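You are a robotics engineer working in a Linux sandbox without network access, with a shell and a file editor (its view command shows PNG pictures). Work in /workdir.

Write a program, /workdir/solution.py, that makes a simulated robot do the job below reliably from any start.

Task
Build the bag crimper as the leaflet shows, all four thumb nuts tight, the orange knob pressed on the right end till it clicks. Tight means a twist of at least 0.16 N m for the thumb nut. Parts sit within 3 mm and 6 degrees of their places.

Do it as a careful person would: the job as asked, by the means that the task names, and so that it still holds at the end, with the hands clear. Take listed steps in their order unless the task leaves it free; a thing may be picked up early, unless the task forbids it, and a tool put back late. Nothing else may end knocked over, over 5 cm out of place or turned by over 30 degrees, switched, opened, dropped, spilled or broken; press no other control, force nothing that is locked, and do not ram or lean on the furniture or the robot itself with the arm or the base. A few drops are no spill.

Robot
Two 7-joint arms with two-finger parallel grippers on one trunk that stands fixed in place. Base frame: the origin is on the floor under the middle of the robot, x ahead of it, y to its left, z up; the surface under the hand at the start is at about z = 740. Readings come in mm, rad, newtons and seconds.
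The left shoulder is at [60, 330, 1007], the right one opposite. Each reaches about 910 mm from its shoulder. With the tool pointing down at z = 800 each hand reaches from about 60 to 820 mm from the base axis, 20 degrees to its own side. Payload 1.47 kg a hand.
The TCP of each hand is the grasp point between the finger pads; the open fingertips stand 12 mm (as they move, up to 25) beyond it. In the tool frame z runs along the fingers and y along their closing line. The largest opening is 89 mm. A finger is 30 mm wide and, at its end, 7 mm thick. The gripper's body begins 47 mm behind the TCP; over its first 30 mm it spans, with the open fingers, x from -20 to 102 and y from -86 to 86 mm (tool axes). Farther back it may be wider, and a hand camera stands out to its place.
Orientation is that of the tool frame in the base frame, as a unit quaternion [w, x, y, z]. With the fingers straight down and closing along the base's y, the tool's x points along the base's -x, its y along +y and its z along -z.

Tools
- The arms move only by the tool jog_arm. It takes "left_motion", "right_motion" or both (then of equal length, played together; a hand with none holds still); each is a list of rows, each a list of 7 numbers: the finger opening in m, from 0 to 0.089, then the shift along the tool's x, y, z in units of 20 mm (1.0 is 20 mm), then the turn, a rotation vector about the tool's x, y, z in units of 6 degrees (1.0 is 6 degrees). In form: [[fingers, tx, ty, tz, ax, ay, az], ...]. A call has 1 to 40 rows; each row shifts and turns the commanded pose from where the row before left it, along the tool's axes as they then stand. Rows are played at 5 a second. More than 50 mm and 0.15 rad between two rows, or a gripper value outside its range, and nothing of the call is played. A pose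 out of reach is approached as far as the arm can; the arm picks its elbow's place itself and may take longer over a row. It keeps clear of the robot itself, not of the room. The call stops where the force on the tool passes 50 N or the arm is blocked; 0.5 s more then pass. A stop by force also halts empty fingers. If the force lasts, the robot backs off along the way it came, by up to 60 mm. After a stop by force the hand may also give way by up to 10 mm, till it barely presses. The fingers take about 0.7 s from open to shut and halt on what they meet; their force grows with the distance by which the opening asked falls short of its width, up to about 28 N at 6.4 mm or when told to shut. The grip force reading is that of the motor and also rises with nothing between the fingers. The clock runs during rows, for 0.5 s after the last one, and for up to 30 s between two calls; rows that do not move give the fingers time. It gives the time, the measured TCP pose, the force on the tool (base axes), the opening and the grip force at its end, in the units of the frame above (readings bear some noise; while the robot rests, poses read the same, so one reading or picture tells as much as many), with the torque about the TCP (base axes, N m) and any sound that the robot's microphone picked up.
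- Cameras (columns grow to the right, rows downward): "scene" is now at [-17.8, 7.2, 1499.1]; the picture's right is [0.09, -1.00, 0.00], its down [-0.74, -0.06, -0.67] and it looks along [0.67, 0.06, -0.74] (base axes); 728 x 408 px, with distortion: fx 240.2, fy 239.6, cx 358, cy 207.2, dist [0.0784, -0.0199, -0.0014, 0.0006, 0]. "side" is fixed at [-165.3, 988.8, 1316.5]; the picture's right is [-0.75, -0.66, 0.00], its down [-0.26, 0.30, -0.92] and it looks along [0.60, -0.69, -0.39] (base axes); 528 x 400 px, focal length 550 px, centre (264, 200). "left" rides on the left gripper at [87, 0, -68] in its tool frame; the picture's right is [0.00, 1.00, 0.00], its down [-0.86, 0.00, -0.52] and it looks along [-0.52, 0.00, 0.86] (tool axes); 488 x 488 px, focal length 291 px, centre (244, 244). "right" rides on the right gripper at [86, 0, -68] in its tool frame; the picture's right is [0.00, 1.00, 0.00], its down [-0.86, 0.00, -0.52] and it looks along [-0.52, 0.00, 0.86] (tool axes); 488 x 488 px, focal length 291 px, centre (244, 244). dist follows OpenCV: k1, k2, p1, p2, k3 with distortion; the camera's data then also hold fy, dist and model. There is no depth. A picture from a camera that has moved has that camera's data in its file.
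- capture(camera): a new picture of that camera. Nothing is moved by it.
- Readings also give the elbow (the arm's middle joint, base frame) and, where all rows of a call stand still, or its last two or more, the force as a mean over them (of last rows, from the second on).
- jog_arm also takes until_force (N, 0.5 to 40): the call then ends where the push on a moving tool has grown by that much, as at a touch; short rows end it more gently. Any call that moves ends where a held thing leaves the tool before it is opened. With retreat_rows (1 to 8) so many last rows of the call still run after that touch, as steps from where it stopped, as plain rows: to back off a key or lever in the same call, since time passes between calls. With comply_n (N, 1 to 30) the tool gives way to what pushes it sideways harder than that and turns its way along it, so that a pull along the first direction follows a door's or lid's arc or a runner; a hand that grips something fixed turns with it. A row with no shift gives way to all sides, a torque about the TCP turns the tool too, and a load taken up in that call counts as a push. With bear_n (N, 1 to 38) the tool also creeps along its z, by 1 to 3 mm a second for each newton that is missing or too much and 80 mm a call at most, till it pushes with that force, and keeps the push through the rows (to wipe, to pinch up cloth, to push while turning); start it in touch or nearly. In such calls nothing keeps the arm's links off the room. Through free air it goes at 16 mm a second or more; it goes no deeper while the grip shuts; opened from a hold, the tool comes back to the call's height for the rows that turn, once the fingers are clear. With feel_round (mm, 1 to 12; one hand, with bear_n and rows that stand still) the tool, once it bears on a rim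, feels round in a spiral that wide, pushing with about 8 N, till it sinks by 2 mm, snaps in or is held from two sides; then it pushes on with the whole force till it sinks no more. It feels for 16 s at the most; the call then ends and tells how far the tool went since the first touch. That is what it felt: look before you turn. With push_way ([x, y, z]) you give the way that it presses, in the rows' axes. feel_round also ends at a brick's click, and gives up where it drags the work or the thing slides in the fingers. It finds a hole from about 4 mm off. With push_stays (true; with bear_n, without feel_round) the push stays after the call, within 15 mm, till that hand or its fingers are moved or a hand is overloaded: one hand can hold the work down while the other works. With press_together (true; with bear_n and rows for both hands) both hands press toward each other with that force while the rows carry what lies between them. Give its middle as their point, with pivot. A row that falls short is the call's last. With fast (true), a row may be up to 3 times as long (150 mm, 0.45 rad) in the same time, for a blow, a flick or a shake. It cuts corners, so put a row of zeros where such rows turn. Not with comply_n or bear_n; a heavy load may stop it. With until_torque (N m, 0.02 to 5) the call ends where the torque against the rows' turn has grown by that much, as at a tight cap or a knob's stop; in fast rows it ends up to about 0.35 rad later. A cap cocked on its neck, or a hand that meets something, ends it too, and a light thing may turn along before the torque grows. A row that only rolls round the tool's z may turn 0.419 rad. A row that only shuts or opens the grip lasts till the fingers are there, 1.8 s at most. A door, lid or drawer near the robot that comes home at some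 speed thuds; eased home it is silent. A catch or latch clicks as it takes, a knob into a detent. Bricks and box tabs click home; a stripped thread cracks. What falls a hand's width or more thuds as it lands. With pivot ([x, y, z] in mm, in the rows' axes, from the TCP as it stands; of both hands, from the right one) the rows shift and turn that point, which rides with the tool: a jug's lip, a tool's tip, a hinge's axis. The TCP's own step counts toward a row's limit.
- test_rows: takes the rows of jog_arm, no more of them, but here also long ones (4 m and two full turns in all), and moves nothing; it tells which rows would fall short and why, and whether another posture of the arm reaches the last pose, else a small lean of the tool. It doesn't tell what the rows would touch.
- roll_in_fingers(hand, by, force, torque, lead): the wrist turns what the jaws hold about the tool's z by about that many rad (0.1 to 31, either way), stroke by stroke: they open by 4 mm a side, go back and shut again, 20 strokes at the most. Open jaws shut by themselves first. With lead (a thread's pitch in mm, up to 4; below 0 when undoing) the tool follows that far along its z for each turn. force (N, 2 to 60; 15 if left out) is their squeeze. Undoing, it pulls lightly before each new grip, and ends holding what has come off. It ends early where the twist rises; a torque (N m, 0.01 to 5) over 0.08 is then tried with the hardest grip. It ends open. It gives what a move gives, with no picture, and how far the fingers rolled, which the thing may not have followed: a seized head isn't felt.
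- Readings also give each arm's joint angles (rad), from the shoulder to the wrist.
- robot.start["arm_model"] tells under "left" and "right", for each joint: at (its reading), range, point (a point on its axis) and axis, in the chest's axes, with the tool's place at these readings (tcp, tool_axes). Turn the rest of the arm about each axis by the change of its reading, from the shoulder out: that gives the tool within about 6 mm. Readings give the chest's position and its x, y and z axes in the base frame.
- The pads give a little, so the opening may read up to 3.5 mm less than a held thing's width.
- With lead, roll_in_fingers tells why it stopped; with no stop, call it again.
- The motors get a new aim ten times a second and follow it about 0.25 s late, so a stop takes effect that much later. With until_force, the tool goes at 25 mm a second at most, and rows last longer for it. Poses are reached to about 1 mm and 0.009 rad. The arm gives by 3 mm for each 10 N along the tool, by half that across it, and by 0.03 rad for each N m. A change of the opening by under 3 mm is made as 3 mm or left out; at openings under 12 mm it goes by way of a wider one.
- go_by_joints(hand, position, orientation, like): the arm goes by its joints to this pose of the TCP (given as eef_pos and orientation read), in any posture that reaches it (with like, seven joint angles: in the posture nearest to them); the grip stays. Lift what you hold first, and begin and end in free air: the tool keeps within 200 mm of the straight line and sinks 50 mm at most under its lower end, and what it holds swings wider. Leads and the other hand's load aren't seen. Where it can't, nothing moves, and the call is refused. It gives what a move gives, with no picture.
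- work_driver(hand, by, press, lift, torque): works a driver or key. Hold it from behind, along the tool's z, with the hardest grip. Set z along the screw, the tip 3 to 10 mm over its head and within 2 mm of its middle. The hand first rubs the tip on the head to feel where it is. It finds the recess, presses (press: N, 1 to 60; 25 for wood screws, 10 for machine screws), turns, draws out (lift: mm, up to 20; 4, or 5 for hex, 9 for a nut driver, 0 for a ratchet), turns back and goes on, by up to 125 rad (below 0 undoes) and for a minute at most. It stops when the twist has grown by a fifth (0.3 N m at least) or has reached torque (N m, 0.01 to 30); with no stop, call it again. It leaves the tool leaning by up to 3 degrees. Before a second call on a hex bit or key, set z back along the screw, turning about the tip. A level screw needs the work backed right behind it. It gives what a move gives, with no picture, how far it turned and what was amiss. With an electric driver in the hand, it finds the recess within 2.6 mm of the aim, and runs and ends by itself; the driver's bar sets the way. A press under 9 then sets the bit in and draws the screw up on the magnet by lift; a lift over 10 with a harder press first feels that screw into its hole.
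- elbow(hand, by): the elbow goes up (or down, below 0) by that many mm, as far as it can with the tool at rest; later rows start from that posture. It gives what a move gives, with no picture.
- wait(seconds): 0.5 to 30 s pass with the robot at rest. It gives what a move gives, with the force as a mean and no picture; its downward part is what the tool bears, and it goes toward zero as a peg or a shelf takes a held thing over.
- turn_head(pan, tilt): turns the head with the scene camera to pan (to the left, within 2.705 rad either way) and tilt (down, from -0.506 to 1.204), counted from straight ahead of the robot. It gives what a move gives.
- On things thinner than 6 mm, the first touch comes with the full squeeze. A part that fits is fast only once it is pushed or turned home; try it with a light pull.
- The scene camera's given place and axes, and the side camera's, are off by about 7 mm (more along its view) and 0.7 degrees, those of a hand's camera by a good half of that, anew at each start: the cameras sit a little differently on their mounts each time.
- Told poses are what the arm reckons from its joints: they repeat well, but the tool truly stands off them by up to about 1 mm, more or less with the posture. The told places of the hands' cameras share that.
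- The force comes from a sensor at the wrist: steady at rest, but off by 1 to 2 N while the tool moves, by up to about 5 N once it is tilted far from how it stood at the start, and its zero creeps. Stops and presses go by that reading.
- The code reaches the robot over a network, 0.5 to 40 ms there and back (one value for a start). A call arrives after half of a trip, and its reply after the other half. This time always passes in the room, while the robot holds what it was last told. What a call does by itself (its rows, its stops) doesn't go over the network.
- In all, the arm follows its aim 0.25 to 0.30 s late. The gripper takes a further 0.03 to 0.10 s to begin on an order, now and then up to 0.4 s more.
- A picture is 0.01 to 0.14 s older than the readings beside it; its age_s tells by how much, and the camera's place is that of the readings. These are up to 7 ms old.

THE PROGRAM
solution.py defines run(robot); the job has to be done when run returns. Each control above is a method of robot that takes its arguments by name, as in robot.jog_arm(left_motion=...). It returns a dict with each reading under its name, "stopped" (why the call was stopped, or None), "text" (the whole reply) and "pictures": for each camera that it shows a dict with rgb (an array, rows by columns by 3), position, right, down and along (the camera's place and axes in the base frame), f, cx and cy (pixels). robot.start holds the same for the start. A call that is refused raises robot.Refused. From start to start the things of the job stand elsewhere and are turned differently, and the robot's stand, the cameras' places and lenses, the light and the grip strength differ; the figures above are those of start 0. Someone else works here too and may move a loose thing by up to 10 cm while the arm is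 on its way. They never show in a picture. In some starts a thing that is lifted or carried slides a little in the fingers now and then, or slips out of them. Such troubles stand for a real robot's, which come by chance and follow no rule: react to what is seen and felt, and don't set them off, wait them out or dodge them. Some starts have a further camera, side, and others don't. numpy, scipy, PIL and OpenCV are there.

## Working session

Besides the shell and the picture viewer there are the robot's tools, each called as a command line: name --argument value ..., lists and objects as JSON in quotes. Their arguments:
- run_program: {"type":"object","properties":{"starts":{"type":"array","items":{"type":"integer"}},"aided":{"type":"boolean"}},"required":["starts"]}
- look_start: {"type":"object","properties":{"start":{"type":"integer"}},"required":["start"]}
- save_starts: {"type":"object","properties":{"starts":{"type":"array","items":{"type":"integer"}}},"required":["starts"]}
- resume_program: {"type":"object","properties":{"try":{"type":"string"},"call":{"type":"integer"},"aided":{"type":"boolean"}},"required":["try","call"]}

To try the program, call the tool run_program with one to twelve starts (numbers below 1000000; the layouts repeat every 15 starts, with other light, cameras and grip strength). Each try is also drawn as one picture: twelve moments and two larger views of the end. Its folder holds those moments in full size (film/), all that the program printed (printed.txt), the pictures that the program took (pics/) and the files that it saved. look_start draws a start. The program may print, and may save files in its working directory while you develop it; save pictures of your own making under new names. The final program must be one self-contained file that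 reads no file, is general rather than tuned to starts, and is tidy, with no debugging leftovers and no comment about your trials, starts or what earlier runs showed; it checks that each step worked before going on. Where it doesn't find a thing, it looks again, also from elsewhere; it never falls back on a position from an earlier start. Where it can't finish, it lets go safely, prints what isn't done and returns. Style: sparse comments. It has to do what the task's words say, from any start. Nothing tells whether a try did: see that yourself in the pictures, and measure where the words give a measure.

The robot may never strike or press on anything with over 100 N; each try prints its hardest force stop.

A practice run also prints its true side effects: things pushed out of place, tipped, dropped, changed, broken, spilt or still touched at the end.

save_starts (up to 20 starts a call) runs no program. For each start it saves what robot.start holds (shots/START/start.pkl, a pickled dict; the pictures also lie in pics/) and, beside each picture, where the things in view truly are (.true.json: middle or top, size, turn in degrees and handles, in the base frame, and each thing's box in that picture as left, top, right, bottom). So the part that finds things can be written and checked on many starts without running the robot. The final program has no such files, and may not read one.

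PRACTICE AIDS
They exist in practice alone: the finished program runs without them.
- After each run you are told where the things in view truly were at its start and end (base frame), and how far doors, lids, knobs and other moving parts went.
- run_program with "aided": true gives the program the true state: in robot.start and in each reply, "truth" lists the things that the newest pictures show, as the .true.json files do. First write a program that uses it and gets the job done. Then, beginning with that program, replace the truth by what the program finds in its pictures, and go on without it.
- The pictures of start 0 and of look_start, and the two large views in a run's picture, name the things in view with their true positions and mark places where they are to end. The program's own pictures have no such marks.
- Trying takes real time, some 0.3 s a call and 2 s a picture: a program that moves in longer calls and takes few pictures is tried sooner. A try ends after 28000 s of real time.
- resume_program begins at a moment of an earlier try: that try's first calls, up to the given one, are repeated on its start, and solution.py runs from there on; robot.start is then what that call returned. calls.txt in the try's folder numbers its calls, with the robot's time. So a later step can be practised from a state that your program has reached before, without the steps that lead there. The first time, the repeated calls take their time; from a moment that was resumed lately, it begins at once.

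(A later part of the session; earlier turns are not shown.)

```bash
cd /workdir && cat src/s2_vision.py
```

```text
# ---------------------------------------------------------------- seeing

HUES = {'teal': (175, 22, 0.28), 'blue': (221, 20, 0.3), 'pink': (343, 13, 0.3), 'red': (5, 9, 0.5),
        'orange': (23, 9, 0.7), 'wood': (30, 6, 0.38), 'gold': (41, 8, 0.6)}
SURE = 0.8
ON_TABLE = (30, 30, 0.05, 0.02, 0.02, 20)


class View:
    """A picture of a hand's camera. `hiders` are the things that ride with that hand."""

    def __init__(self, picture, opening, mount):
        self.image = picture['rgb'].astype(np.float32)
        self.f, self.centre = picture['f'], np.array([picture['cx'], picture['cy']]) - 0.5
        axes = Rotation.from_matrix(np.c_[picture['right'], picture['down'], picture['along']]).as_matrix()
        self.tool = frame(picture['position'], axes) @ inv(MOUNT)
        self.hiders = [Thing(hand_shape(opening)[0], self.tool)]
        self.place(self.tool @ mount)
        self.masks, self.slope_maps = None, {}

    def place(self, pose):
        self.pose, self.back, self.eye = pose, inv(pose), pose[:3, 3]

    def project(self, points):
        P = apply(self.back, points)
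        return P[..., :2] / np.maximum(P[..., 2:], 1) * self.f + self.centre

    def on_level(self, pixels, z):
        rays = np.c_[(np.atleast_2d(pixels) - self.centre) / self.f, np.ones(len(np.atleast_2d(pixels)))]
        rays = rays @ self.pose[:3, :3].T
        return self.eye + rays * (z - self.eye[2]) / np.minimum(rays[:, 2:], -1e-3)

    def sees(self, points, others=()):
        seen = (np.abs(self.project(points) - self.centre) < self.centre - 6).all(1)
        for thing in (*self.hiders, *others):
            ways = points[seen] - self.eye
            if (norm(np.cross(ways, thing.at - self.eye), axis=1) < (thing.kind.reach + 3) * norm(ways, axis=1)).any():
                seen[seen] = ~thing.hides(points[seen], self.eye, 2.5 if thing is self.hiders[0] else 1)
        return seen

    def outline(self, shape, pose, others=()):
        """The visible edge points of a shape, their pixels, and the edges' normals in the picture."""
        points, tangents = shape.outline(apply(inv(pose), self.eye))
        points, tangents = apply(pose, points), tangents @ pose[:3, :3].T
        seen = self.sees(points, others)
        points, pixels = points[seen], self.project(points[seen])
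        along = self.project(points + 0.1 * tangents[seen]) - pixels
        return points, pixels, along[:, ::-1] * (1, -1) / (norm(along, axis=1)[:, None] + 1e-9)

    def search(self, pixels, normals, radius):
        """How far along each normal the likeliest edge lies, and its contrast."""
        steps = np.arange(-radius - 1.5, radius + 1.6, 0.5)
        grid = (pixels[:, None, None] + steps[:, None, None] * normals[:, None, None]
                + np.array([[-1], [0], [1]]) * (normals[:, ::-1] * (1, -1))[:, None, None])
        grid = grid.reshape(len(pixels), -1, 2).astype(np.float32)
        c = cv2.remap(self.image, grid, None, cv2.INTER_CUBIC).reshape(len(pixels), -1, 3, 3).mean(2)
        slope = norm(c[:, 4:] + c[:, 3:-1] - c[:, :-4] - c[:, 1:-3], axis=2) / 3
        steps, inner = steps[3:-3], slope[:, 1:-1]
        merit = ((inner >= slope[:, :-2]) & (inner > slope[:, 2:])) * np.sqrt(inner) * np.exp(-0.8 * (steps / radius) ** 2)
        best = merit.argmax(1)
        a, b, c = (slope[np.arange(len(pixels)), best + i] for i in range(3))
        found = merit.max(1) > 0
        return steps[best] + found * 0.25 * (a - c) / np.minimum(a - 2 * b + c, -1e-6), found * b

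    def mask(self, colour):
        if self.masks is None:
            pixels = self.image[::4, ::4].reshape(-1, 3)
            table = np.median(pixels[pixels.sum(1) >= np.percentile(pixels.sum(1), 65)], 0)
            smooth = cv2.GaussianBlur(self.image, (0, 0), 0.8) / table * np.float32([1, 0.92, 0.8])
            h, s, v = cv2.split(cv2.cvtColor(smooth.astype(np.float32), cv2.COLOR_RGB2HSV))
            masks = {name: (np.abs(wrap(h - hue)) < width) & (s > least) & (v > 0.2)
                     for name, (hue, width, least) in HUES.items()}
            masks['table'] = (np.abs(h - 36) < 16) & (s < 0.36) & (v > 0.68)
            masks['black'] = (v < 0.42) & (s < 0.36)
            rough = cv2.morphologyEx(v, cv2.MORPH_GRADIENT, np.ones((5, 5))) > 0.14
            clear = cv2.dilate(np.uint8(s > 0.42), np.ones((7, 7))) == 0
            masks['steel'] = (s < 0.42) & (cv2.morphologyEx(np.uint8(rough & clear), cv2.MORPH_CLOSE, np.ones((15, 15))) > 0)
            free = 1 - self.cover(self.hiders, 13)
            self.masks = {name: np.float32(m) * free for name, m in masks.items()}
        return self.masks[colour]

    def cover(self, things, grow):
        covered = np.zeros(self.image.shape[:2], np.uint8)
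        for thing in things:
            for solid in thing.kind.body:
                corners = self.project(apply(thing.pose, solid.corners)).clip(-9999, 9999)
                cv2.fillConvexPoly(covered, cv2.convexHull(np.int32(corners)), 1)
        return cv2.dilate(covered, np.ones((grow, grow)))

    def slopes(self, level):
        """Edge strength in eight directions, on the picture shrunk `level` times."""
        if level not in self.slope_maps:
            small = cv2.resize(self.image, None, fx=1 / level, fy=1 / level, interpolation=cv2.INTER_AREA)
            gx, gy = (cv2.Sobel(small, -1, *d) / 8 for d in ((1, 0), (0, 1)))
            whole = np.sqrt((gx ** 2 + gy ** 2).sum(2)) + 1e-3
            maps = [(norm(gx * np.cos(a) + gy * np.sin(a), axis=2) / whole) ** 4 * whole / (whole + 8)
                    for a in np.arange(8, dtype=np.float32) * np.float32(np.pi / 8)]
            self.slope_maps[level] = np.array([cv2.GaussianBlur(m, (0, 0), 0.9) for m in maps])
        return self.slope_maps[level]

    def coloured(self, kind, pose, others=()):
        """For each visible bit of a part at this pose, whether the picture has the part's colour there."""
        points = apply(pose, kind.skin * 0.95)
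        x, y = np.int32(np.round(self.project(points[self.sees(points, others)]))).T
        return self.mask(kind.colour)[y, x]


def fit(shape, pose, views, sigma, radii=(4, 2.5, 1.5, 1.5), others=(), axes=None):
    """Moves a pose till the shape's edges lie on those in the pictures; `sigma` is its freedom along `axes`.

    Gives the pose, the share of the edge points that were found, and their number."""
    axes = frame(pose[:3, 3]) if axes is None else axes
    local, x, prior = inv(axes) @ pose, np.zeros(6), np.diag(1 / np.square(sigma))
    for radius in radii:
        rows, moved = [], axes @ shift(*x[:3])
        for view in views:
            points, pixels, normals = view.outline(shape, pose, others)
            if len(points):
                offsets, contrast = view.search(pixels, normals, radius)
                pull = np.c_[normals * view.f, -(normals * (pixels - view.centre)).sum(1)]
                pull = pull / apply(view.back, points)[:, 2:] @ view.back[:3, :3] @ axes[:3, :3]
                rows.append(np.c_[pull, np.radians(np.cross(apply(inv(moved), points), pull)), offsets, contrast])
        if not rows:
            return pose, 0, 0
        rows = np.vstack(rows)
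        J, offsets, weights, step = rows[:, :6], rows[:, 6], np.clip((rows[:, 7] - 3) / 20, 0, 1), np.zeros(6)
        for width in np.geomspace(radius, max(0.4, radius / 4), 6):
            W = J.T * weights / (1 + ((offsets - J @ step) / width) ** 2) ** 2
            step = np.linalg.solve(W @ J + prior, W @ offsets - prior @ x)
        x += step
        pose = axes @ nudge(x) @ local
    found = (np.abs(offsets - J @ step) < 0.9) & (rows[:, 7] > 4)
    return pose, found.mean(), len(found)


class FingerEdges:
    """The sharp edges of the open fingers, and the way from each into the finger."""
    LINES = [((-11, 44.35, 11), (11, 44.35, 11), (0, 0, -1)), ((-14.4, 44.35, 8), (-14.4, 44.35, -21), (1, 0, 0)),
             ((15.6, 47.3, 10.25), (15.6, 50.3, 10.25), (0, 0, -1)), ((15.6, 51.43, 10), (15.6, 51.43, 0), (0, -1, 0)),
             ((9.6, 56.81, -1), (9.6, 56.92, -17), (0, -1, 0)), ((-11.4, 47.3, -30.43), (-11.4, 50.3, -30.43), (0, 0, 1))]

    def __init__(self):
        rows = [np.array([p, np.subtract(b, a) / norm(np.subtract(b, a)), inward]) * (1, side, 1)
                for a, b, inward in self.LINES for side in (-1, 1)
                for p in np.linspace(a, b, 3 + int(norm(np.subtract(b, a)) / 2))]
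        self.points, self.tangents, self.inward = np.swapaxes(rows, 0, 1)

    def outline(self, eye):
        return self.points, self.tangents


def calibrate(pictures):
    """Where a hand's camera truly sits, from pictures that show its open fingers."""
    edges, views = FingerEdges(), [View(p, OPEN, MOUNT) for p in pictures]
    shifts = np.array(list(itertools.product(range(-9, 10), range(-9, 10), range(-18, 19)))) @ MOUNT[:3, :3].T
    for view in views:
        view.place(MOUNT)
        view.hiders = []
    light = cv2.GaussianBlur(np.log(np.max([v.image.mean(2) for v in views], 0) + 20), (0, 0), 1)
    outer, inner = (cv2.remap(light, np.float32(views[0].project(edges.points + side * edges.inward + shifts[:, None])),
                              None, cv2.INTER_LINEAR, borderMode=cv2.BORDER_REPLICATE) for side in (-1.2, 1.2))
    pose = frame(shifts[(outer - inner).clip(-1, 0.7).sum(1).argmax()])
    pose = fit(edges, pose, views, (9, 9, 9, 0.1, 0.1, 0.1), (4, 3, 2, 1.5, 1.5), axes=pose @ MOUNT)[0]
    return inv(pose) @ MOUNT


def guesses(kind, view, pixel, rests, floor):
    """The best rough poses of a part lying near this pixel."""
    size = kind.reach * view.f / norm(view.on_level(pixel, floor)[0] - view.eye)
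    level = max(1, round(size / 36))
    window = int(size / level * 0.85) + 4
    colour = cv2.resize(view.mask(kind.colour), None, fx=1 / level, fy=1 / level, interpolation=cv2.INTER_AREA)
    maps = np.concatenate([view.slopes(level), colour[None] * (0.1 if kind.colour == 'steel' else 0.3)])
    patches = np.lib.stride_tricks.sliding_window_view(
        np.pad(maps, ((0, 0), (window, window), (window, window))), (2 * window + 1,) * 2, (1, 2))
    skin, found = kind.skin[::len(kind.skin) // 50 + 1], []
    for rest in rests:
        z, ranked = floor + rest[2, 3], []
        spot = frame((*view.on_level(pixel, z)[0, :2], floor))
        for yaw in kind.headings(rest, 8):
            pose = spot @ turn('z', yaw) @ rest
            _, pixels, normals = view.outline(kind, pose)
            if len(pixels) < 25:
                continue
            every = len(pixels) // 150 + 1
            bins = np.int32(np.round(np.arctan2(normals[:, 1], normals[:, 0]) * 8 / np.pi)) % 8
            score = 0
            for layer, at in ((bins[::every], pixels[::every]), (8, view.project(apply(pose, skin)))):
                x, y = np.int32((at + 0.5) / level).clip(0, len(colour) - 1).T
                score = score + patches[layer, y, x].mean(0)
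            best = np.array(np.unravel_index(score.argmax(), score.shape))[::-1] - window
            ranked.append((score.max(), frame(view.on_level(pixel + best * level, z)[0], pose[:3, :3])))
        found += sorted(ranked, key=lambda r: -r[0])[:3]
    return [pose for _, pose in found], level


def judge(kind, pose, view, others, sigma=ON_TABLE, radii=(5, 3, 2, 1.5), axes=None):
    """Fits a part to one picture. Gives its merit, which is 0 for no such part and 1 at best, and its pose."""
    pose, share, count = fit(kind, pose, [view], sigma, radii, others, axes)
    colour = view.coloured(kind, pose, others)
    plausible = count >= 25 and len(colour) > 0.2 * len(kind.skin) and colour.mean() > 0.5
    return share * plausible, pose


def detect(kind, view, known, rests, within, floor=TABLE):
    """The parts of a kind that lie in a picture `within` some points' hull, besides the known things."""
    sigma = min(kind.reach, 50) * 0.45 * view.f / (view.eye[2] - floor)
    area = cv2.convexHull(np.int32(view.project(within[apply(view.back, within)[:, 2] > 60])))
    mask, found = view.mask(kind.colour) * cv2.fillConvexPoly(np.zeros(view.image.shape[:2], np.uint8), area, 1), []
    mask *= 1 - view.cover(known, 9)
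    for _ in range(14):
        _, peak, _, pixel = cv2.minMaxLoc(cv2.GaussianBlur(mask, (0, 0), sigma))
        if peak < 0.25:
            break
        cv2.circle(mask, pixel, int(2.2 * sigma), 0, -1)
        if norm(view.on_level(pixel, floor)[0] - view.eye) > 600:
            continue
        poses, level = guesses(kind, view, np.array(pixel), rests, floor)
        merit, pose = max((judge(kind, pose, view, known + found, radii=(2.5 * level + 1, 1.5 * level + 1, 2, 1.5))
                           for pose in poses), key=lambda r: r[0], default=(0, None))
        if merit > SURE and min((t.distance(pose[None, :3, 3])[0] for t in known + found), default=9) > 3:
            found.append(Thing(kind, pose))
            mask *= 1 - view.cover(found, 9)
            print('   found', kind.name, pose[:3, 3].round(), round(heading(pose)), pose[2, :3].round(), round(merit, 2))  #DEV
    return found


def find_leaflet(a, b):
    """A block round the upright sheet that two pictures from nearby places show."""
    (keys_a, marks_a), (keys_b, marks_b) = (cv2.SIFT_create().detectAndCompute(np.uint8(v.image), None) for v in (a, b))
    pairs = [m for m, n in cv2.BFMatcher().knnMatch(marks_a, marks_b, 2) if m.distance < 0.85 * n.distance]
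    pa, pb = np.array([keys_a[m.queryIdx].pt for m in pairs]), np.array([keys_b[m.trainIdx].pt for m in pairs])
    points = cv2.triangulatePoints(a.back[:3], b.back[:3], ((pa - a.centre) / a.f).T, ((pb - b.centre) / b.f).T)
    points = (points[:3] / points[3]).T
    points = points[(norm(a.project(points) - pa, axis=1) < 1.5) & (points[:, 2] > TABLE + 25)
                    & (norm(points - a.eye, axis=1) < 800)]
    best, random = [], np.random.default_rng(0)
    for _ in range(300 if len(points) > 30 else 0):
        p, q, r = random.choice(points, 3, replace=False)
        normal = np.cross(q - p, r - p)
        if abs(normal[2]) < 0.6 * norm(normal):
            best = max(best, points[np.abs((points - p) @ normal) < 5 * norm(normal)], key=len)
    if len(best) < 30:
        return None
    normal = np.linalg.svd(best - best.mean(0))[2][2]
    normal *= np.sign(normal @ (best[0] - a.eye))
    across = np.cross((0, 0, 1), normal) / norm(normal[:2])
    pose = frame(best.mean(0), np.c_[normal, across, np.cross(normal, across)])
    side = np.sort(apply(inv(pose), best)[:, 1])
    foot = (TABLE - pose[2, 3]) / pose[2, 2]
    print('leaflet', len(best), len(points), pose[:3, 3].round(), normal.round(2), side[[0, 1, -2, -1]].round(), apply(inv(pose), best)[:, 2].max() - foot)  #DEV
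    return Thing(Shape([span(-4, 200, side[1] - 35, side[-2] + 35, foot - 5, foot + 400)]), pose)
```

```bash
cd /workdir && cat src/s3_arm.py src/s4_plan.py
```

```text
# ---------------------------------------------------------------- an arm

class Arm:
    """`pose` is where the tool was measured, `aim` where it was sent, `load` the held part in the tool's frame."""

    def __init__(self, robot, name):
        self.robot, self.name, self.side = robot, name, 1 if name == 'left' else -1
        model = robot.start['arm_model'][name]
        chest = frame(robot.start['chest position'], np.transpose(robot.start['chest axes']))
        self.zero, self.limits = np.array(model['at']), np.transpose(model['range']) + [[0.12], [-0.12]]
        self.limits[0, 3] = 0.45
        self.points, self.axes = apply(chest, model['point']), np.array(model['axis']) @ chest[:3, :3].T
        self.tcp = chest @ frame(model['tcp'], Rotation.from_matrix(np.transpose(model['tool_axes'])).as_matrix())
        self.shoulder = self.points[1]
        self.mount, self.bias, self.load, self.asked = MOUNT, np.zeros(3), None, OPEN
        self.read(robot.start, True)

    def forward(self, q):
        T, points, axes = np.eye(4), [], []
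        for point, axis, angle in zip(self.points, self.axes, q - self.zero):
            points.append(T[:3, :3] @ point + T[:3, 3])
            axes.append(T[:3, :3] @ axis)
            R = cv2.Rodrigues(axis * angle)[0]
            T = T @ frame(point - R @ point, R)
        return T @ self.tcp, np.array(points), np.array(axes)

    def solve(self, pose):
        """Joint angles for a pose of the tool with the elbow up, or None."""
        if norm(apply(pose, (0, 0, -217)) - self.shoulder) > 735:
            return None
        d, (low, high) = pose[:3, 3] - self.shoulder, self.limits
        for wrist in (0, 1.2, -1.2):
            q = np.array([-self.side * np.arctan2(d[1], d[0]), 0.2, 0, 1.3, wrist, 1.1, 0])
            tool, _, axes = self.forward(q)
            M = tool[:3, :3].T @ pose[:3, :3]
            q[6] = np.arctan2(M[1, 0] - M[0, 1], M[0, 0] + M[1, 1]) * np.sign(axes[6] @ tool[:3, 2])
            for i in range(45):
                tool, points, axes = self.forward(q)
                error = np.r_[(pose - tool)[:3, 3] / 250, np.radians(rotation_between(tool, pose))]
                if i > 20 and norm(error) < 0.002:
                    return q
                J = np.c_[np.cross(axes, tool[:3, 3] - points) / 250, axes].T
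                ease = 0.5 * (np.clip(q, low + 0.3, high - 0.3) - q) - 0.15 * q * (0, 0, 1, 0, 0.3, 0, 0)
                ease *= i < 20
                step = ease + J.T @ np.linalg.solve(J @ J.T + 1e-3 * np.eye(6), error - J @ ease)
                q = np.clip(q + step / max(1, np.abs(step).max() / 0.35), low, high)
            if norm(error) > 0.3:
                break
        return None

    def links(self, q):
        joints = self.forward(q)[1]
        return np.vstack([np.linspace(joints[3], joints[5], 8), joints[6]])

    def read(self, reply, settle):
        def reading(what):
            return np.array(reply[f'{self.name}_{what}'], float)
        self.pose = frame(reading('eef_pos') + self.bias, Rotation.from_quat(np.roll(reading('orientation'), -1)).as_matrix())
        self.q, self.opening = reading('joint angles'), float(reading('opening'))
        self.force, self.torque, self.text = reading('contact_force'), reading('torque'), reply['text']
        if settle:
            self.aim = self.pose

    def call(self, tool, **arguments):
        try:
            reply = getattr(self.robot, tool)(**arguments)
        except self.robot.Refused as why:
            raise Trouble(f'{tool} was refused: {why}') from None
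        self.read(reply, True)
        return reply['stopped']

    def play(self, rows, **options):
        return self.call('jog_arm', **{f'{self.name}_motion': np.array(rows, float).tolist()}, **options)

    def still(self, n):
        return [[self.asked / 1000, 0, 0, 0, 0, 0, 0]] * n

    def move(self, target, step=25, opening=None, **options):
        """Moves straight to a pose by so many mm a row. Tells why it stopped short, if it did."""
        self.asked = self.asked if opening is None else opening
        start = self.aim
        way, spin = (target - start)[:3, 3], start[:3, :3].T @ rotation_between(start, target)
        n = int(max(norm(way) / step, norm(spin) / 6)) + 1
        rows = [[self.asked / 1000, *(way @ (start @ nudge([0, 0, 0, *spin * i / n]))[:3, :3] / n / 20), *spin / n / 6]
                for i in range(n)]
        for i in range(0, n, 40):
            stopped = self.play(rows[i:i + 40], **options)
            if stopped:
                print('   stop', stopped[:90], self.force, (target - self.pose)[:3, 3].round(1))  #DEV
                return stopped
        self.aim = target
        return None

    def adjust(self, target, **options):
        """Like move, but makes up for the amount by which the tool stands off its aim."""
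        return self.move(target @ inv(self.pose) @ self.aim, **options)

    def grip(self, opening):
        aim, self.asked = self.aim, opening
        if not self.play(self.still(1)):
            self.aim = aim

    def swing(self, pose, q):
        x, y, z, w = Rotation.from_matrix(pose[:3, :3]).as_quat().tolist()
        stopped = self.call('go_by_joints', hand=self.name, position=(pose[:3, 3] - self.bias).tolist(),
                            orientation=[w, x, y, z], like=q.tolist())
        if stopped:
            raise Trouble(f'the {self.name} arm was stopped: {stopped}')
        self.aim = pose

    def picture(self):
        return self.robot.capture(camera=self.name)['pictures'][self.name]

    def look(self):
        view = View(self.picture(), max(self.opening, 10), self.mount)
        self.bias = self.bias + 0.3 * (view.tool - self.pose)[:3, 3]
        self.pose = view.tool
        return view


# ---------------------------------------------------------------- places and grips

class Slot:
    """A part's place on the base. It slides in by `depth` against `way` and may be let go up to `drop` short of it."""

    def __init__(self, kind, x, y, z, yaw=0, depth=None, drop=0, tilt=0, lean=0):
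        self.kind, self.pose, self.drop, self.tilt = kind, shift(x, y, z) @ turn('z', yaw), drop, tilt
        self.depth = STUD_TOP - z + kind.rests[0][2, 3] if depth is None else depth
        foot = self.pose @ shift(z=-kind.half[2])
        self.held = foot @ turn('x', lean) @ inv(foot) @ self.pose

    def __str__(self):
        return f'{self.kind.name} at {self.pose[0, 3]:.0f}, {self.pose[1, 3]:.0f}'


def bearings(kind, z, drop):
    return [Slot(kind, x, ROW_Y, z, 90, drop=drop) for x in (-85, 85)]


SLOTS = [*bearings(LOWER, 33, 24), Slot(DRIVE, 0, ROW_Y, 48, depth=15, tilt=16),
         *bearings(DOUBLE, 63, 10), Slot(PINK, 0, ROW_Y, 78, depth=15, tilt=16),
         *bearings(COVER, 87, 16), Slot(FEED, 0, -22, 40, depth=12, drop=6, tilt=9, lean=8),
         *[Slot(SLEEVE, x, y, 106, drop=8) for x, y in STUDS], Slot(BRIDGE, 0, ROW_Y, 123, drop=4)]
NUT_SLOTS = [Slot(NUT, x, y, 140.5) for x, y in STUDS]
RACK = Shape([span(-62, 62, -55, 55, 0, 7)] + [span(x - 9, x + 9, -55, 55, 0, 21) for x in (-53, 53)])
CRUISE = TABLE + STUD_TOP + 45
PAD = 10


def pointing(yaw, tilt=0):
    """The tool turned down with its camera towards `yaw`; `tilt` leans the fingers that way too."""
    return turn('z', yaw + 180) @ turn('y', tilt) @ DOWN


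def viewpoint(x, y, z, yaw, tilt):
    return shift(x, y, z) @ pointing(yaw, tilt) @ frame(-MOUNT[:3, 3])


def slant(tool):
    return np.degrees(np.arccos(np.clip(-tool[2, 2], -1, 1)))


def pinch(point, yaw, tilt, width, floor):
    """The tool's pose with the pads on a point, as near their middle as the floor allows."""
    corner = np.array([-15.5 * np.sign(tilt), 0, fingertip(width)])
    inward = np.array([0, 0, fingertip(width) - PAD]) - corner
    R = pointing(yaw, tilt)
    share = min(1, (point[2] - floor - 3) / (R[2, :3] @ inward))
    return frame(point) @ R @ frame(-corner - share * inward)


def grips(thing):
    """Ways to take a part as it lies: cost, pose of the tool and width between the pads."""
    kind, pose = thing.kind, thing.pose
    floor = apply(pose, kind.corners)[:, 2].min()
    level = [i for i in range(3) if abs(pose[2, i]) < 0.6]
    for solid in kind.body if kind is BRIDGE else kind.body[:1]:
        standing = solid.axis is not None and solid.axis not in level
        if standing:
            sides = [(yaw, solid.centre, 2 * solid.radius) for yaw in range(0, 360, 15)]
        else:
            sides = [(np.degrees(np.arctan2(pose[1, along], pose[0, along])) + flip,
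                      solid.centre + offset * np.eye(3)[along], 2 * solid.half[across])
                     for along, across in itertools.permutations(level, 2) if solid.half[across] < 40
                     for offset in (0, -10, 10, -20, 20, -32, 32) if abs(offset) < solid.half[along] - 7
                     for flip in (0, 180)]
        for yaw, centre, width in sides:
            point = apply(pose, centre)
            if solid.axis is None or standing:
                point[2] = max(point[2], apply(pose, solid.corners)[:, 2].max() - PAD)
            for tilt in (0, 15, -15, 30, -30, 45, -45, 60):
                cost = abs(tilt) / 15 + norm(centre) / 6 + 3 * (width > 60)
                yield cost, pinch(point, yaw, tilt, width, floor), width


def symmetries(kind):
    spins = [np.eye(4)] if kind.spin is None else [turn('xyz'[kind.spin], a) for a in range(0, 360, 15)]
    return [A @ S for A in kind.alike for S in spins]


def raised(tool, opening, load=None):
    """The pose above this one from which the arm may swing over everything."""
    points = hand_shape(opening)[1] if load is None else np.vstack([hand_shape(opening)[1], apply(load.pose, load.kind.corners)])
    return shift(z=max(0, CRUISE - apply(tool, points)[:, 2].min())) @ tool


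def awkwardness(arm, tool):
    d = tool[:3, 3] - arm.shoulder
    return abs(wrap(heading(tool) - np.degrees(np.arctan2(d[1], d[0])))) / 120 + norm(d[:2]) / 300


def turned(points, angles):
    c, s = np.cos(angles), np.sin(angles)
    return np.stack([c * points[..., 0] - s * points[..., 1], s * points[..., 0] + c * points[..., 1]], -1)


def drag(states, studs, ways):
    """The course (x, y, angle) that the base takes when a stud is pulled along a straight way."""
    course, step = [], ways / 8
    for _ in range(8):
        arm = turned(studs, states[:, 2])
        spin = (arm[:, 0] * step[:, 1] - arm[:, 1] * step[:, 0]) / (100 ** 2 + (arm ** 2).sum(1))
        states = states + np.c_[step - spin[:, None] * arm[:, ::-1] * (-1, 1), spin]
        course.append(states)
    return np.stack(course, 1)


def off_bench(states, arms, slack=0):
    """How far the base is from where both hands reach its studs from above and the axle points sideways."""
    studs = states[:, None, :2] + turned(np.array(STUDS), states[:, 2:])
    far = np.max([norm(studs - arm.shoulder[:2], axis=2).max(1) for arm in arms], 0) - 660
    askew = np.abs(wrap(np.degrees(states[:, 2]) - 90, 180)) - 18
    return np.maximum(np.c_[far, 2 * askew, 430 - states[:, 0]] - slack, 0).sum(1)
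```

```bash
cd /workdir && cat src/s5_job.py
```

```text
# ---------------------------------------------------------------- the job

class Job:
    def __init__(self, robot):
        self.arms = [Arm(robot, 'left'), Arm(robot, 'right')]
        self.loose, self.fixed, self.placed, self.base = [], [], {}, None
        self.course = np.zeros((0, 3))
        self.top = self.spots = None

    # ---- keeping clear

    def things(self, without=None):
        return [t for t in (self.base, *self.fixed, *self.placed.values(), *self.loose) if t not in (None, without)]

    def room(self, points, enough, without=None):
        """Whether all these points are at least so far from everything on the table."""
        for thing in self.things(without):
            near = points[norm(points - thing.at, axis=1) < thing.kind.reach + enough]
            if len(near) and thing.distance(near).min() < enough:
                return False
        return True

    def hand_fits(self, tool, opening, gap):
        points = apply(tool, hand_shape(opening)[1])
        return points[:, 2].min() > TABLE + 2 and self.room(points, gap)

    def posture(self, arm, tool):
        q = arm.solve(tool)
        return q if q is not None and self.room(arm.links(q), 60) else None

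    def home(self, arm):
        return frame(arm.shoulder + (270, arm.side * 130, 10)) @ pointing(0)

    def swing_is_clear(self, arm, start, end):
        points = hand_shape(max(arm.opening, 10))[1][::5]
        if arm.load:
            points = np.vstack([points, apply(arm.load.pose, arm.load.kind.skin[::3])])
        return all(self.room(apply(arm.forward(q)[0], points), 10) and self.room(arm.links(q), 55)
                   for q in np.linspace(start, end, 14)[1:-1])

    def park(self, arm):
        if norm((arm.aim - self.home(arm))[:3, 3]) > 20:
            self.travel(arm, self.home(arm), alone=False)

    def travel(self, arm, tool, alone=True):
        if alone:
            self.park(self.other(arm))
        q = arm.solve(tool)
        if q is None:
            raise Trouble('a pose is out of reach')
        middle = frame(arm.shoulder + (400, -arm.side * 150, 30)) @ pointing(0)
        if not self.swing_is_clear(arm, arm.q, q):
            print('   via middle')  #DEV
            arm.swing(middle, arm.solve(middle))
        try:
            arm.swing(tool, q)
        except Trouble:
            print('   swing refused')  #DEV
            arm.swing(middle, arm.solve(middle))
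            arm.swing(tool, q)

    def other(self, arm):
        return self.arms[arm is self.arms[0]]

    def rise(self, arm):
        top = raised(arm.aim, max(arm.opening, 10), arm.load)
        if top[2, 3] > arm.aim[2, 3] + 3:
            arm.move(top)

    # ---- finding things

    def survey(self, shifted=0):
        """Pictures of the whole table from both hands."""
        pictures = []
        for arm, ys in zip(self.arms, ((370, 90), (-490, -200))):
            if arm.asked != OPEN:
                arm.grip(OPEN)
            for x, y, tilt in ((400, ys[0], 28), (400, ys[1], 28), (640, ys[1], 40), (640, ys[0], 40)):
                self.travel(arm, viewpoint(x, y + shifted, 1110, shifted / 4, tilt))
                pictures.append((arm, arm.picture()))
        return pictures

    def get_to_know(self):
        pictures = self.survey()
        for arm in self.arms:
            arm.mount = calibrate([p for a, p in pictures if a is arm])
            print('mount', (inv(MOUNT) @ arm.mount)[:3, 3].round(1), rotation_between(np.eye(4), inv(MOUNT) @ arm.mount).round(2))  #DEV
        views = [View(p, OPEN, arm.mount) for arm, p in pictures]
        self.map_table(views)
        self.find_base(views)
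        self.find_leaflet()
        self.discover(views, [PINK, DRIVE])
        rollers = [self.candidates(kind)[0] for kind in (PINK, DRIVE)]
        middle = (rollers[0].at + rollers[1].at) / 2
        self.fixed.append(Thing(RACK, frame((*middle[:2], TABLE)) @ turn('z', heading(rollers[0].pose))))
        self.discover(views, KINDS[1:])
        self.notice(views)

    def map_table(self, views):
        grid = np.stack(np.meshgrid(np.arange(100, 1000, 20), np.arange(-800, 800, 20), TABLE), -1).reshape(80, 45, 3)
        points, bare = grid.reshape(-1, 3), np.zeros(80 * 45, np.uint8)
        for view in views:
            seen = view.sees(points)
            x, y = np.int32(view.project(points[seen])).T
            bare[seen] |= np.uint8(view.mask('table')[y, x])
        bare = cv2.morphologyEx(bare.reshape(80, 45), cv2.MORPH_OPEN, np.ones((3, 3)))
        patches = cv2.connectedComponents(bare)[1]
        top = np.argwhere(patches == np.bincount(patches[patches > 0], minlength=2).argmax())[:, ::-1]
        top = cv2.fillConvexPoly(bare * 0, cv2.convexHull(np.int32(top)), 1)
        self.top, inner = grid[cv2.dilate(top, None) > 0], cv2.erode(top, np.ones((9, 9))) > 0
        reach = np.array([norm((grid - arm.shoulder)[..., :2], axis=2) for arm in self.arms]).min(0)
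        self.spots = grid[inner & (reach < 650) & (reach > 300) & (grid[..., 0] > 300)]

    def find_base(self, views):
        found = [t for view in views for t in detect(BASE, view, self.fixed, BASE.rests, self.top)]
        if not found:
            raise Trouble('the base was not found')
        fits = [fit(BASE, t.pose, views, ON_TABLE, (6, 4, 3)) for t in found]
        self.set_base(max(fits, key=lambda f: f[1] * f[2])[0])

    def set_base(self, pose):
        self.base = self.base or Thing(BASE, pose)
        self.base.pose = pose
        for slot, thing in self.placed.items():
            thing.pose = pose @ slot.pose

    def find_leaflet(self):
        arm = self.arms[1]
        for yaw in (0, 25, -25):
            views = []
            for dy, z in ((0, 1080), (50, 1130)):
                self.travel(arm, viewpoint(540, self.base.at[1] + dy, z, yaw, 62))
                views.append(arm.look())
            leaflet = find_leaflet(*views)
            if leaflet:
                self.fixed.append(leaflet)
                return

    def missing(self, kind):
        return sum(t.kind is kind for t in self.things()) < kind.count

    def discover(self, views, kinds, tipped=False):
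        for kind, view in itertools.product(kinds, views):
            if sum(slot.kind is kind for slot in self.placed) < kind.count and (self.missing(kind) or not tipped):
                self.loose += detect(kind, view, self.things(), kind.rests if tipped else kind.rests[:1], self.top)

    def notice(self, views):
        """Brings the list of loose parts up to date with new pictures."""
        for thing in list(self.loose):
            others = self.things(thing)
            fits = [judge(thing.kind, thing.pose, view, others) for view in views
                    if view.sees(apply(thing.pose, thing.kind.skin), others).mean() > 0.7]
            if fits and np.mean([merit for merit, _ in fits]) > SURE - 0.15:
                thing.pose = max(fits, key=lambda f: f[0])[1]
            elif fits:
                print('   lost', thing.kind.name, thing.at.round(), [round(m, 2) for m, _ in fits])  #DEV
                self.loose.remove(thing)
        self.discover(views, KINDS[1:])
        self.discover(views, KINDS[1:], True)
        for view in views: SHOW(self, view)  #DEV

    def candidates(self, kind):
        for shifted in (0, 80, -80, None):
            found = [t for t in self.loose if t.kind is kind]
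            if found:
                return found
            if shifted is None:
                raise Trouble(f'no {kind.name} was found')
            self.notice([View(picture, OPEN, arm.mount) for arm, picture in self.survey(shifted)])

    # ---- taking and setting down

    def takes(self, things):
        """The ways to take any of these parts that nothing blocks, best first."""
        options = [(cost + awkwardness(arm, tool), arm, thing, tool, width)
                   for thing in things for cost, tool, width in grips(thing) for arm in self.arms]
        for _, arm, thing, tool, width in sorted(options, key=lambda o: o[0]):
            yield Take(self, arm, thing, tool, width)

    def take(self, take):
        """Picks a part up after a close look. Tells whether it was still there."""
        arm, thing = take.arm, take.thing
        if arm.asked != OPEN:
            arm.grip(OPEN)
        self.travel(arm, raised(take.tool, take.width))
        self.notice([arm.look()])
        if thing not in self.loose:
            return False
        tool = thing.pose @ inv(take.load.pose)
        opening = self.opening_for(tool, take.width)
        if opening is None:
            return False
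        print(' take', arm.name, thing.kind.name, thing.at.round(), 'slant', round(slant(tool)), 'open', opening, 'load', take.load.at.round(1))  #DEV
        arm.move(shift(z=45) @ tool, opening=opening)
        if arm.move(tool, 5, until_force=8):
            raise Trouble(f'the fingers met something at the {thing.kind.name}')
        arm.grip(0)
        if not take.width - 5 < arm.opening < take.width + 3:
            raise Trouble(f'the {thing.kind.name} is not between the pads')
        self.loose.remove(thing)
        arm.load = take.load
        arm.move(shift(z=25) @ tool, 8)
        self.rise(arm)
        self.still_held(arm)
        return True

    def opening_for(self, tool, width):
        for margin, gap in ((12, 4), (7, 4), (4.5, 2.5)):
            opening = min(OPEN, width + 2 * margin)
            if self.hand_fits(tool, opening, gap):
                return opening
        return None

    def still_held(self, arm):
        if arm.opening < arm.load.width - 6:
            name, arm.load = arm.load.kind.name, None
            raise Trouble(f'the {name} slipped out')

    def check_load(self, arm):
        """Measures how the part sits in the fingers."""
        self.still_held(arm)
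        view, load = arm.look(), arm.load
        axes = view.tool @ frame(load.at)
        best = (0, None)
        for dx, dz, pitch in [(0, 0, 0), *itertools.product((0, -5, 5), (0, 5, 10), (0, -14, 14))]:
            guess = axes @ shift(dx, 0, dz) @ turn('y', pitch) @ inv(axes) @ view.tool @ load.pose
            best = max(best, judge(load.kind, guess, view, (), IN_HAND, (9, 5, 3, 2, 1.5), axes), key=lambda r: r[0])
            if best[0] > SURE:
                break
        if best[0] > 0.55:
            change = inv(axes) @ best[1] @ inv(load.pose) @ frame(load.at)  #DEV
            print('   load', round(best[0], 2), (inv(view.tool) @ best[1])[:3, 3].round(1), 'change', change[:3, 3].round(1), rotation_between(np.eye(4), change).round(1), 'open', arm.opening)  #DEV
            load.pose = inv(view.tool) @ best[1]
        else: print('   load not fitted', round(best[0], 2))  #DEV
        view.hiders.append(Thing(load.kind, view.tool @ load.pose))
        SHOW(self, view)  #DEV
        return view

    def set_downs(self, arm, load, origin, without=None):
        """Poses of the tool and of the part that set a held part down on a free spot, upright if it can be."""
        kind = load.kind
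        spots = self.spots[np.argsort(norm(self.spots - origin, axis=1) + norm(self.spots - self.base.at, axis=1) / 2)]
        spots = (s for s in spots if swept(self.course, s[None, :2]).min(initial=999) > kind.reach + 30
                 and self.room(s[None] + (0, 0, 5), kind.reach + 22, without)
                 and self.base.distance(s[None] + (0, 0, 5))[0] > kind.reach + 50)
        spots = list(itertools.islice(spots, 0, 120, 3))
        for rest in kind.rests:
            tools = [rest @ A @ inv(load.pose) for A in symmetries(kind)]
            tool = min(tools, key=slant)
            if slant(tool) > 62 or apply(tool, hand_shape(load.width)[1])[:, 2].min() < 1:
                continue
            for spot in spots:
                turns = [frame(spot) @ turn('z', yaw) for yaw in range(0, 360, 45)]
                for T in sorted(turns, key=lambda T: awkwardness(arm, T @ tool))[:4]:
                    if (self.hand_fits(shift(z=2) @ T @ tool, load.width + 10, 4) and self.posture(arm, T @ tool) is not None
                            and self.posture(arm, raised(T @ tool, load.width, load)) is not None):
                        yield T @ tool, rest

    def set_down(self, arm):
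        self.check_load(arm)
        load = arm.load
        tool, _ = next(self.set_downs(arm, load, arm.pose[:3, 3]), (None, None))
        if tool is None:
            raise Trouble(f'there is no place to set the {load.kind.name} down')
        print(' set down', load.kind.name, (tool @ load.pose)[:3, 3].round(), 'slant', round(slant(tool)))  #DEV
        self.travel(arm, raised(tool, load.width, load))
        self.still_held(arm)
        arm.move(shift(z=20) @ tool)
        arm.move(shift(z=-2) @ tool, 2, until_force=3)
        self.still_held(arm)
        self.loose.append(Thing(load.kind, tool @ load.pose))
        self.let_go(arm, 10)

    def let_go(self, arm, slack):
        arm.grip(min(OPEN, arm.load.width + slack))
        arm.load = None
        arm.move(shift(z=25) @ arm.aim, 8)
        self.rise(arm)

    def shift_aside(self, things):
        """Moves one of these parts to a free spot near the robot, turning it towards upright."""
        plans = []
        for take in self.takes(things):
            if take.possible():
                _, rest = next(self.set_downs(take.arm, take.load, take.thing.at, take.thing), (None, None))
                if rest is not None:
                    plans.append(([rest is r for r in take.thing.kind.rests].index(True), len(plans), take))
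                    if plans[-1][0] == 0 or len(plans) > 30:
                        break
        if not plans:
            raise Trouble(f'the {things[0].kind.name} cannot be reached')
        take = min(plans)[2]
        if self.take(take):
            self.set_down(take.arm)

    # ---- bringing the base within reach

    def base_state(self):
        return np.array([[*self.base.at[:2], np.radians(heading(self.base.pose))]])

    def plan_pulls(self):
        """Two pulls that bring the base nearest to the bench: the first of them, and the parts in its way."""
        random, n = np.random.default_rng(0), 20000
        studs = np.array(STUDS, float)[random.integers(4, size=(2, n))]
        ways = turned(np.stack([random.uniform(15, 170, (2, n)), np.zeros((2, n))], -1), random.uniform(0, 7, (2, n)))
        ways[1, ::3] = 0
        first = drag(self.base_state().repeat(n, 0), studs[0], ways[0])
        courses = np.concatenate([first, drag(first[:, -1], studs[1], ways[1])], 1)
        cost = (5 * off_bench(courses[:, -1], self.arms) + 0.2 * norm(ways, axis=2).sum(0) + 20 * ways[1].any(1)
                + 0.2 * off_bench(first[:, -1], self.arms))
        things = [t for t in self.things(self.base) if t not in self.placed.values()]
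        outlines = [footprint(t) for t in things]
        plans = []
        for i in np.argsort(cost)[:300]:
            hit = [t for t, points in zip(things, outlines) if swept(courses[i], points).min() < 14]
            plans.append((cost[i] + sum(500 if t in self.fixed else 45 for t in hit), i, hit))
        _, i, hit = min(plans)
        self.course = courses[i]
        print(' pulls', studs[:, i].tolist(), ways[:, i].round().tolist(), 'end', courses[i, -1].round(2), [t.kind.name for t in hit if t in self.loose], len(hit))  #DEV
        return studs[0, i], ways[0, i], [t for t in hit if t in self.loose]

    def pull(self, stud, way):
        point = self.base.pose @ shift(*stud, STUD_TOP - 13)
        for tilt, arm, yaw in itertools.product((0, 20, 35, 50), self.arms[::1 if point[1, 3] > 0 else -1], (0, 40, -40)):
            d = point[:3, 3] - arm.shoulder
            tool = pinch(point[:3, 3], np.degrees(np.arctan2(d[1], d[0])) + yaw, tilt, 8, TABLE)
            poses = [tool, shift(z=50) @ tool, shift(*way) @ tool, shift(*way, 50) @ tool]
            if self.hand_fits(tool, 30, 3) and all(self.posture(arm, T) is not None for T in poses):
                break
        else:
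            raise Trouble('the base is out of reach')
        self.travel(arm, raised(tool, 30))
        before = self.base.pose
        self.check_base(arm.look())
        if norm((self.base.pose - before)[:3, 3]) > 10:
            return
        tool = frame(apply(self.base.pose, (*stud, 0)) - apply(before, (*stud, 0))) @ tool
        arm.move(shift(z=30) @ tool, opening=30)
        if arm.move(tool, 5, until_force=8):
            raise Trouble('the fingers met something at a stud')
        arm.grip(0)
        arm.move(shift(*way) @ tool, 8)
        print('   pulled', arm.name, tilt, arm.force, arm.torque, arm.opening, (arm.aim - arm.pose)[:3, 3].round(1))  #DEV
        arm.move(arm.pose)
        arm.grip(30)
        self.rise(arm)
        x, y, angle = self.course[7]
        self.set_base(shift(x, y, TABLE) @ turn('z', np.degrees(angle)))
        arm.grip(OPEN)
        self.check_base(arm.look())
        print('   base', self.base.at.round(), round(heading(self.base.pose)), 'expected', round(x), round(y), round(np.degrees(angle)))  #DEV

    def check_base(self, view):
        """Measures where the base stands, searching for it if it is not where it was."""
        others = [t for t in self.things(self.base) if t not in self.placed.values()]
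        best = (0, None)
        for dx, dy, yaw in [(0, 0, 0), *itertools.product((0, -16, 16), (0, -16, 16), (0, -9, 9))]:
            guess = self.base.pose @ shift(dx, dy) @ turn('z', yaw)
            parts = [Thing(slot.kind, guess @ slot.pose) for slot in self.placed]
            radii = (16, 10, 6, 4, 2.5, 1.5, 1.5) if best[1] is not None else (6, 4, 2.5, 1.5, 1.5)
            best = max(best, judge(BASE, guess, view, others + parts, BASE_PLAY, radii), key=lambda r: r[0] + (r[1] is not None))
            if best[0] > SURE:
                break
        print('   base fit', round(best[0], 2), best[1][:3, 3].round(1), rotation_between(turn('z', heading(best[1])), best[1]).round(2), round(heading(best[1]), 2))  #DEV
        if best[0] > 0.65:
            self.set_base(best[1])
        else:
            self.find_base([View(picture, OPEN, arm.mount) for arm, picture in self.survey()])
        SHOW(self, view)  #DEV

    def bring_base(self):
        for _ in range(30):
            if off_bench(self.base_state(), self.arms, 18)[0] == 0:
                self.course = np.zeros((0, 3))
                return
            stud, way, in_the_way = self.plan_pulls()
            self.attempt(self.shift_aside, in_the_way) if in_the_way else self.attempt(self.pull, stud, way)
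        raise Trouble('the base could not be brought within reach')

    # ---- assembling

    def seating(self, arm, slot, load):
        """How the held part is to lie in its slot and how far short of it to let go, or None."""
        options = [(self.base.pose @ slot.held @ A @ inv(load.pose), A) for A in symmetries(slot.kind)]
        options = [(tool, A) for tool, A in options if slant(tool) < slot.tilt + 7]
        for drop in range(0, slot.drop + 1, 2):
            for tool, A in sorted(options, key=lambda o: awkwardness(arm, o[0]) + slant(o[0]) / 4):
                if (self.hand_fits(shift(z=drop) @ tool, load.width + 7, 1.5) and self.posture(arm, tool) is not None
                        and self.posture(arm, raised(tool, load.width, load)) is not None):
                    return A, drop
        return None

    def fetch(self, slot):
        """Gets a part into a hand that can put it in this slot."""
        for _ in range(8):
            things = self.candidates(slot.kind)
            take = next((t for t in self.takes(things) if slant(t.tool) < slot.tilt + 1 and t.possible()
                         and self.seating(t.arm, slot, t.load)), None)
            if take is None:
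                self.shift_aside(things)
            elif self.take(take):
                return take.arm
        raise Trouble(f'the {slot.kind.name} could not be picked up')

    def insert(self, arm, slot):
        load = arm.load
        A, drop = self.seating(arm, slot, load)

        def at(height):
            return shift(z=height) @ self.base.pose @ slot.held @ A @ inv(load.pose)
        self.travel(arm, raised(at(0), load.width, load))
        self.check_base(self.check_load(arm))
        arm.adjust(at(slot.depth + 12))
        self.check_base(self.check_load(arm))
        print('   off', (at(slot.depth + 12) - arm.pose)[:3, 3].round(1), 'drop', drop)  #DEV
        entered = max(drop, slot.depth - 10)
        if arm.adjust(at(entered), step=2, until_force=6):
            raise Trouble(f'the {slot} did not go in')
        print('   in', arm.force, (at(entered) - arm.pose)[:3, 3].round(1))  #DEV
        if entered > drop + 4:
            arm.move(shift(z=drop + 3 - entered) @ arm.aim, 5, until_force=10)
            entered = drop + 3
        arm.move(shift(z=(drop or -2) - entered) @ arm.aim, 1.5, until_force=4)
        print('   down', arm.force, (at(0) - arm.pose)[:3, 3].round(1))  #DEV

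    def install(self, slot):
        print('SLOT', slot)  #DEV
        arm = self.fetch(slot)
        self.insert(arm, slot)
        self.let_go(arm, 7)
        self.placed[slot] = Thing(slot.kind, self.base.pose @ slot.pose)
        arm.grip(OPEN)
        view = arm.look()
        self.check_base(view)
        merit, pose = judge(slot.kind, self.placed[slot].pose, view, self.things(self.placed[slot]), (1, 1, 10, 1, 1, 1))
        print('   seated', round(merit, 2), (inv(self.base.pose) @ pose - slot.pose)[:3, 3].round(1))  #DEV

    def attempt(self, step, *arguments):
        try:
            step(*arguments)
        except Trouble as trouble:
            print(trouble)
            raise

    def build(self):
        self.get_to_know()
        self.bring_base()
        for slot in SLOTS:
            self.install(slot)


IN_HAND = (10, 0.1, 10, 0.1, 10, 0.1)
BASE_PLAY = (30, 30, 0.5, 0.1, 0.1, 20)


def footprint(thing):
    points = apply(thing.pose, np.vstack([s.skin(14) for s in thing.kind.body]))
    return np.unique(np.round(points[points[:, 2] < TABLE + STUD_TOP, :2] / 6) * 6, axis=0)


def swept(course, points):
    """The distances of points on the table from the plate along a course of the base."""
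    local = turned(points[None] - course[:, None, :2], -course[:, None, 2])
    return norm(np.maximum(np.abs(local) - BASE.half[:2], 0), axis=2)


class Take:
    def __init__(self, job, arm, thing, tool, width):
        self.job, self.arm, self.thing, self.tool, self.width = job, arm, thing, tool, width
        self.load = Thing(thing.kind, inv(tool) @ thing.pose)
        self.load.width = width

    def possible(self):
        job, arm = self.job, self.arm
        return (arm.solve(self.tool) is not None and job.opening_for(self.tool, self.width) is not None
                and job.posture(arm, self.tool) is not None
                and job.posture(arm, raised(self.tool, self.width, self.load)) is not None)


def run(robot):
    job = Job(robot)
    try:
        job.build()
    except Trouble as trouble:
        print('Not done:', trouble)
```

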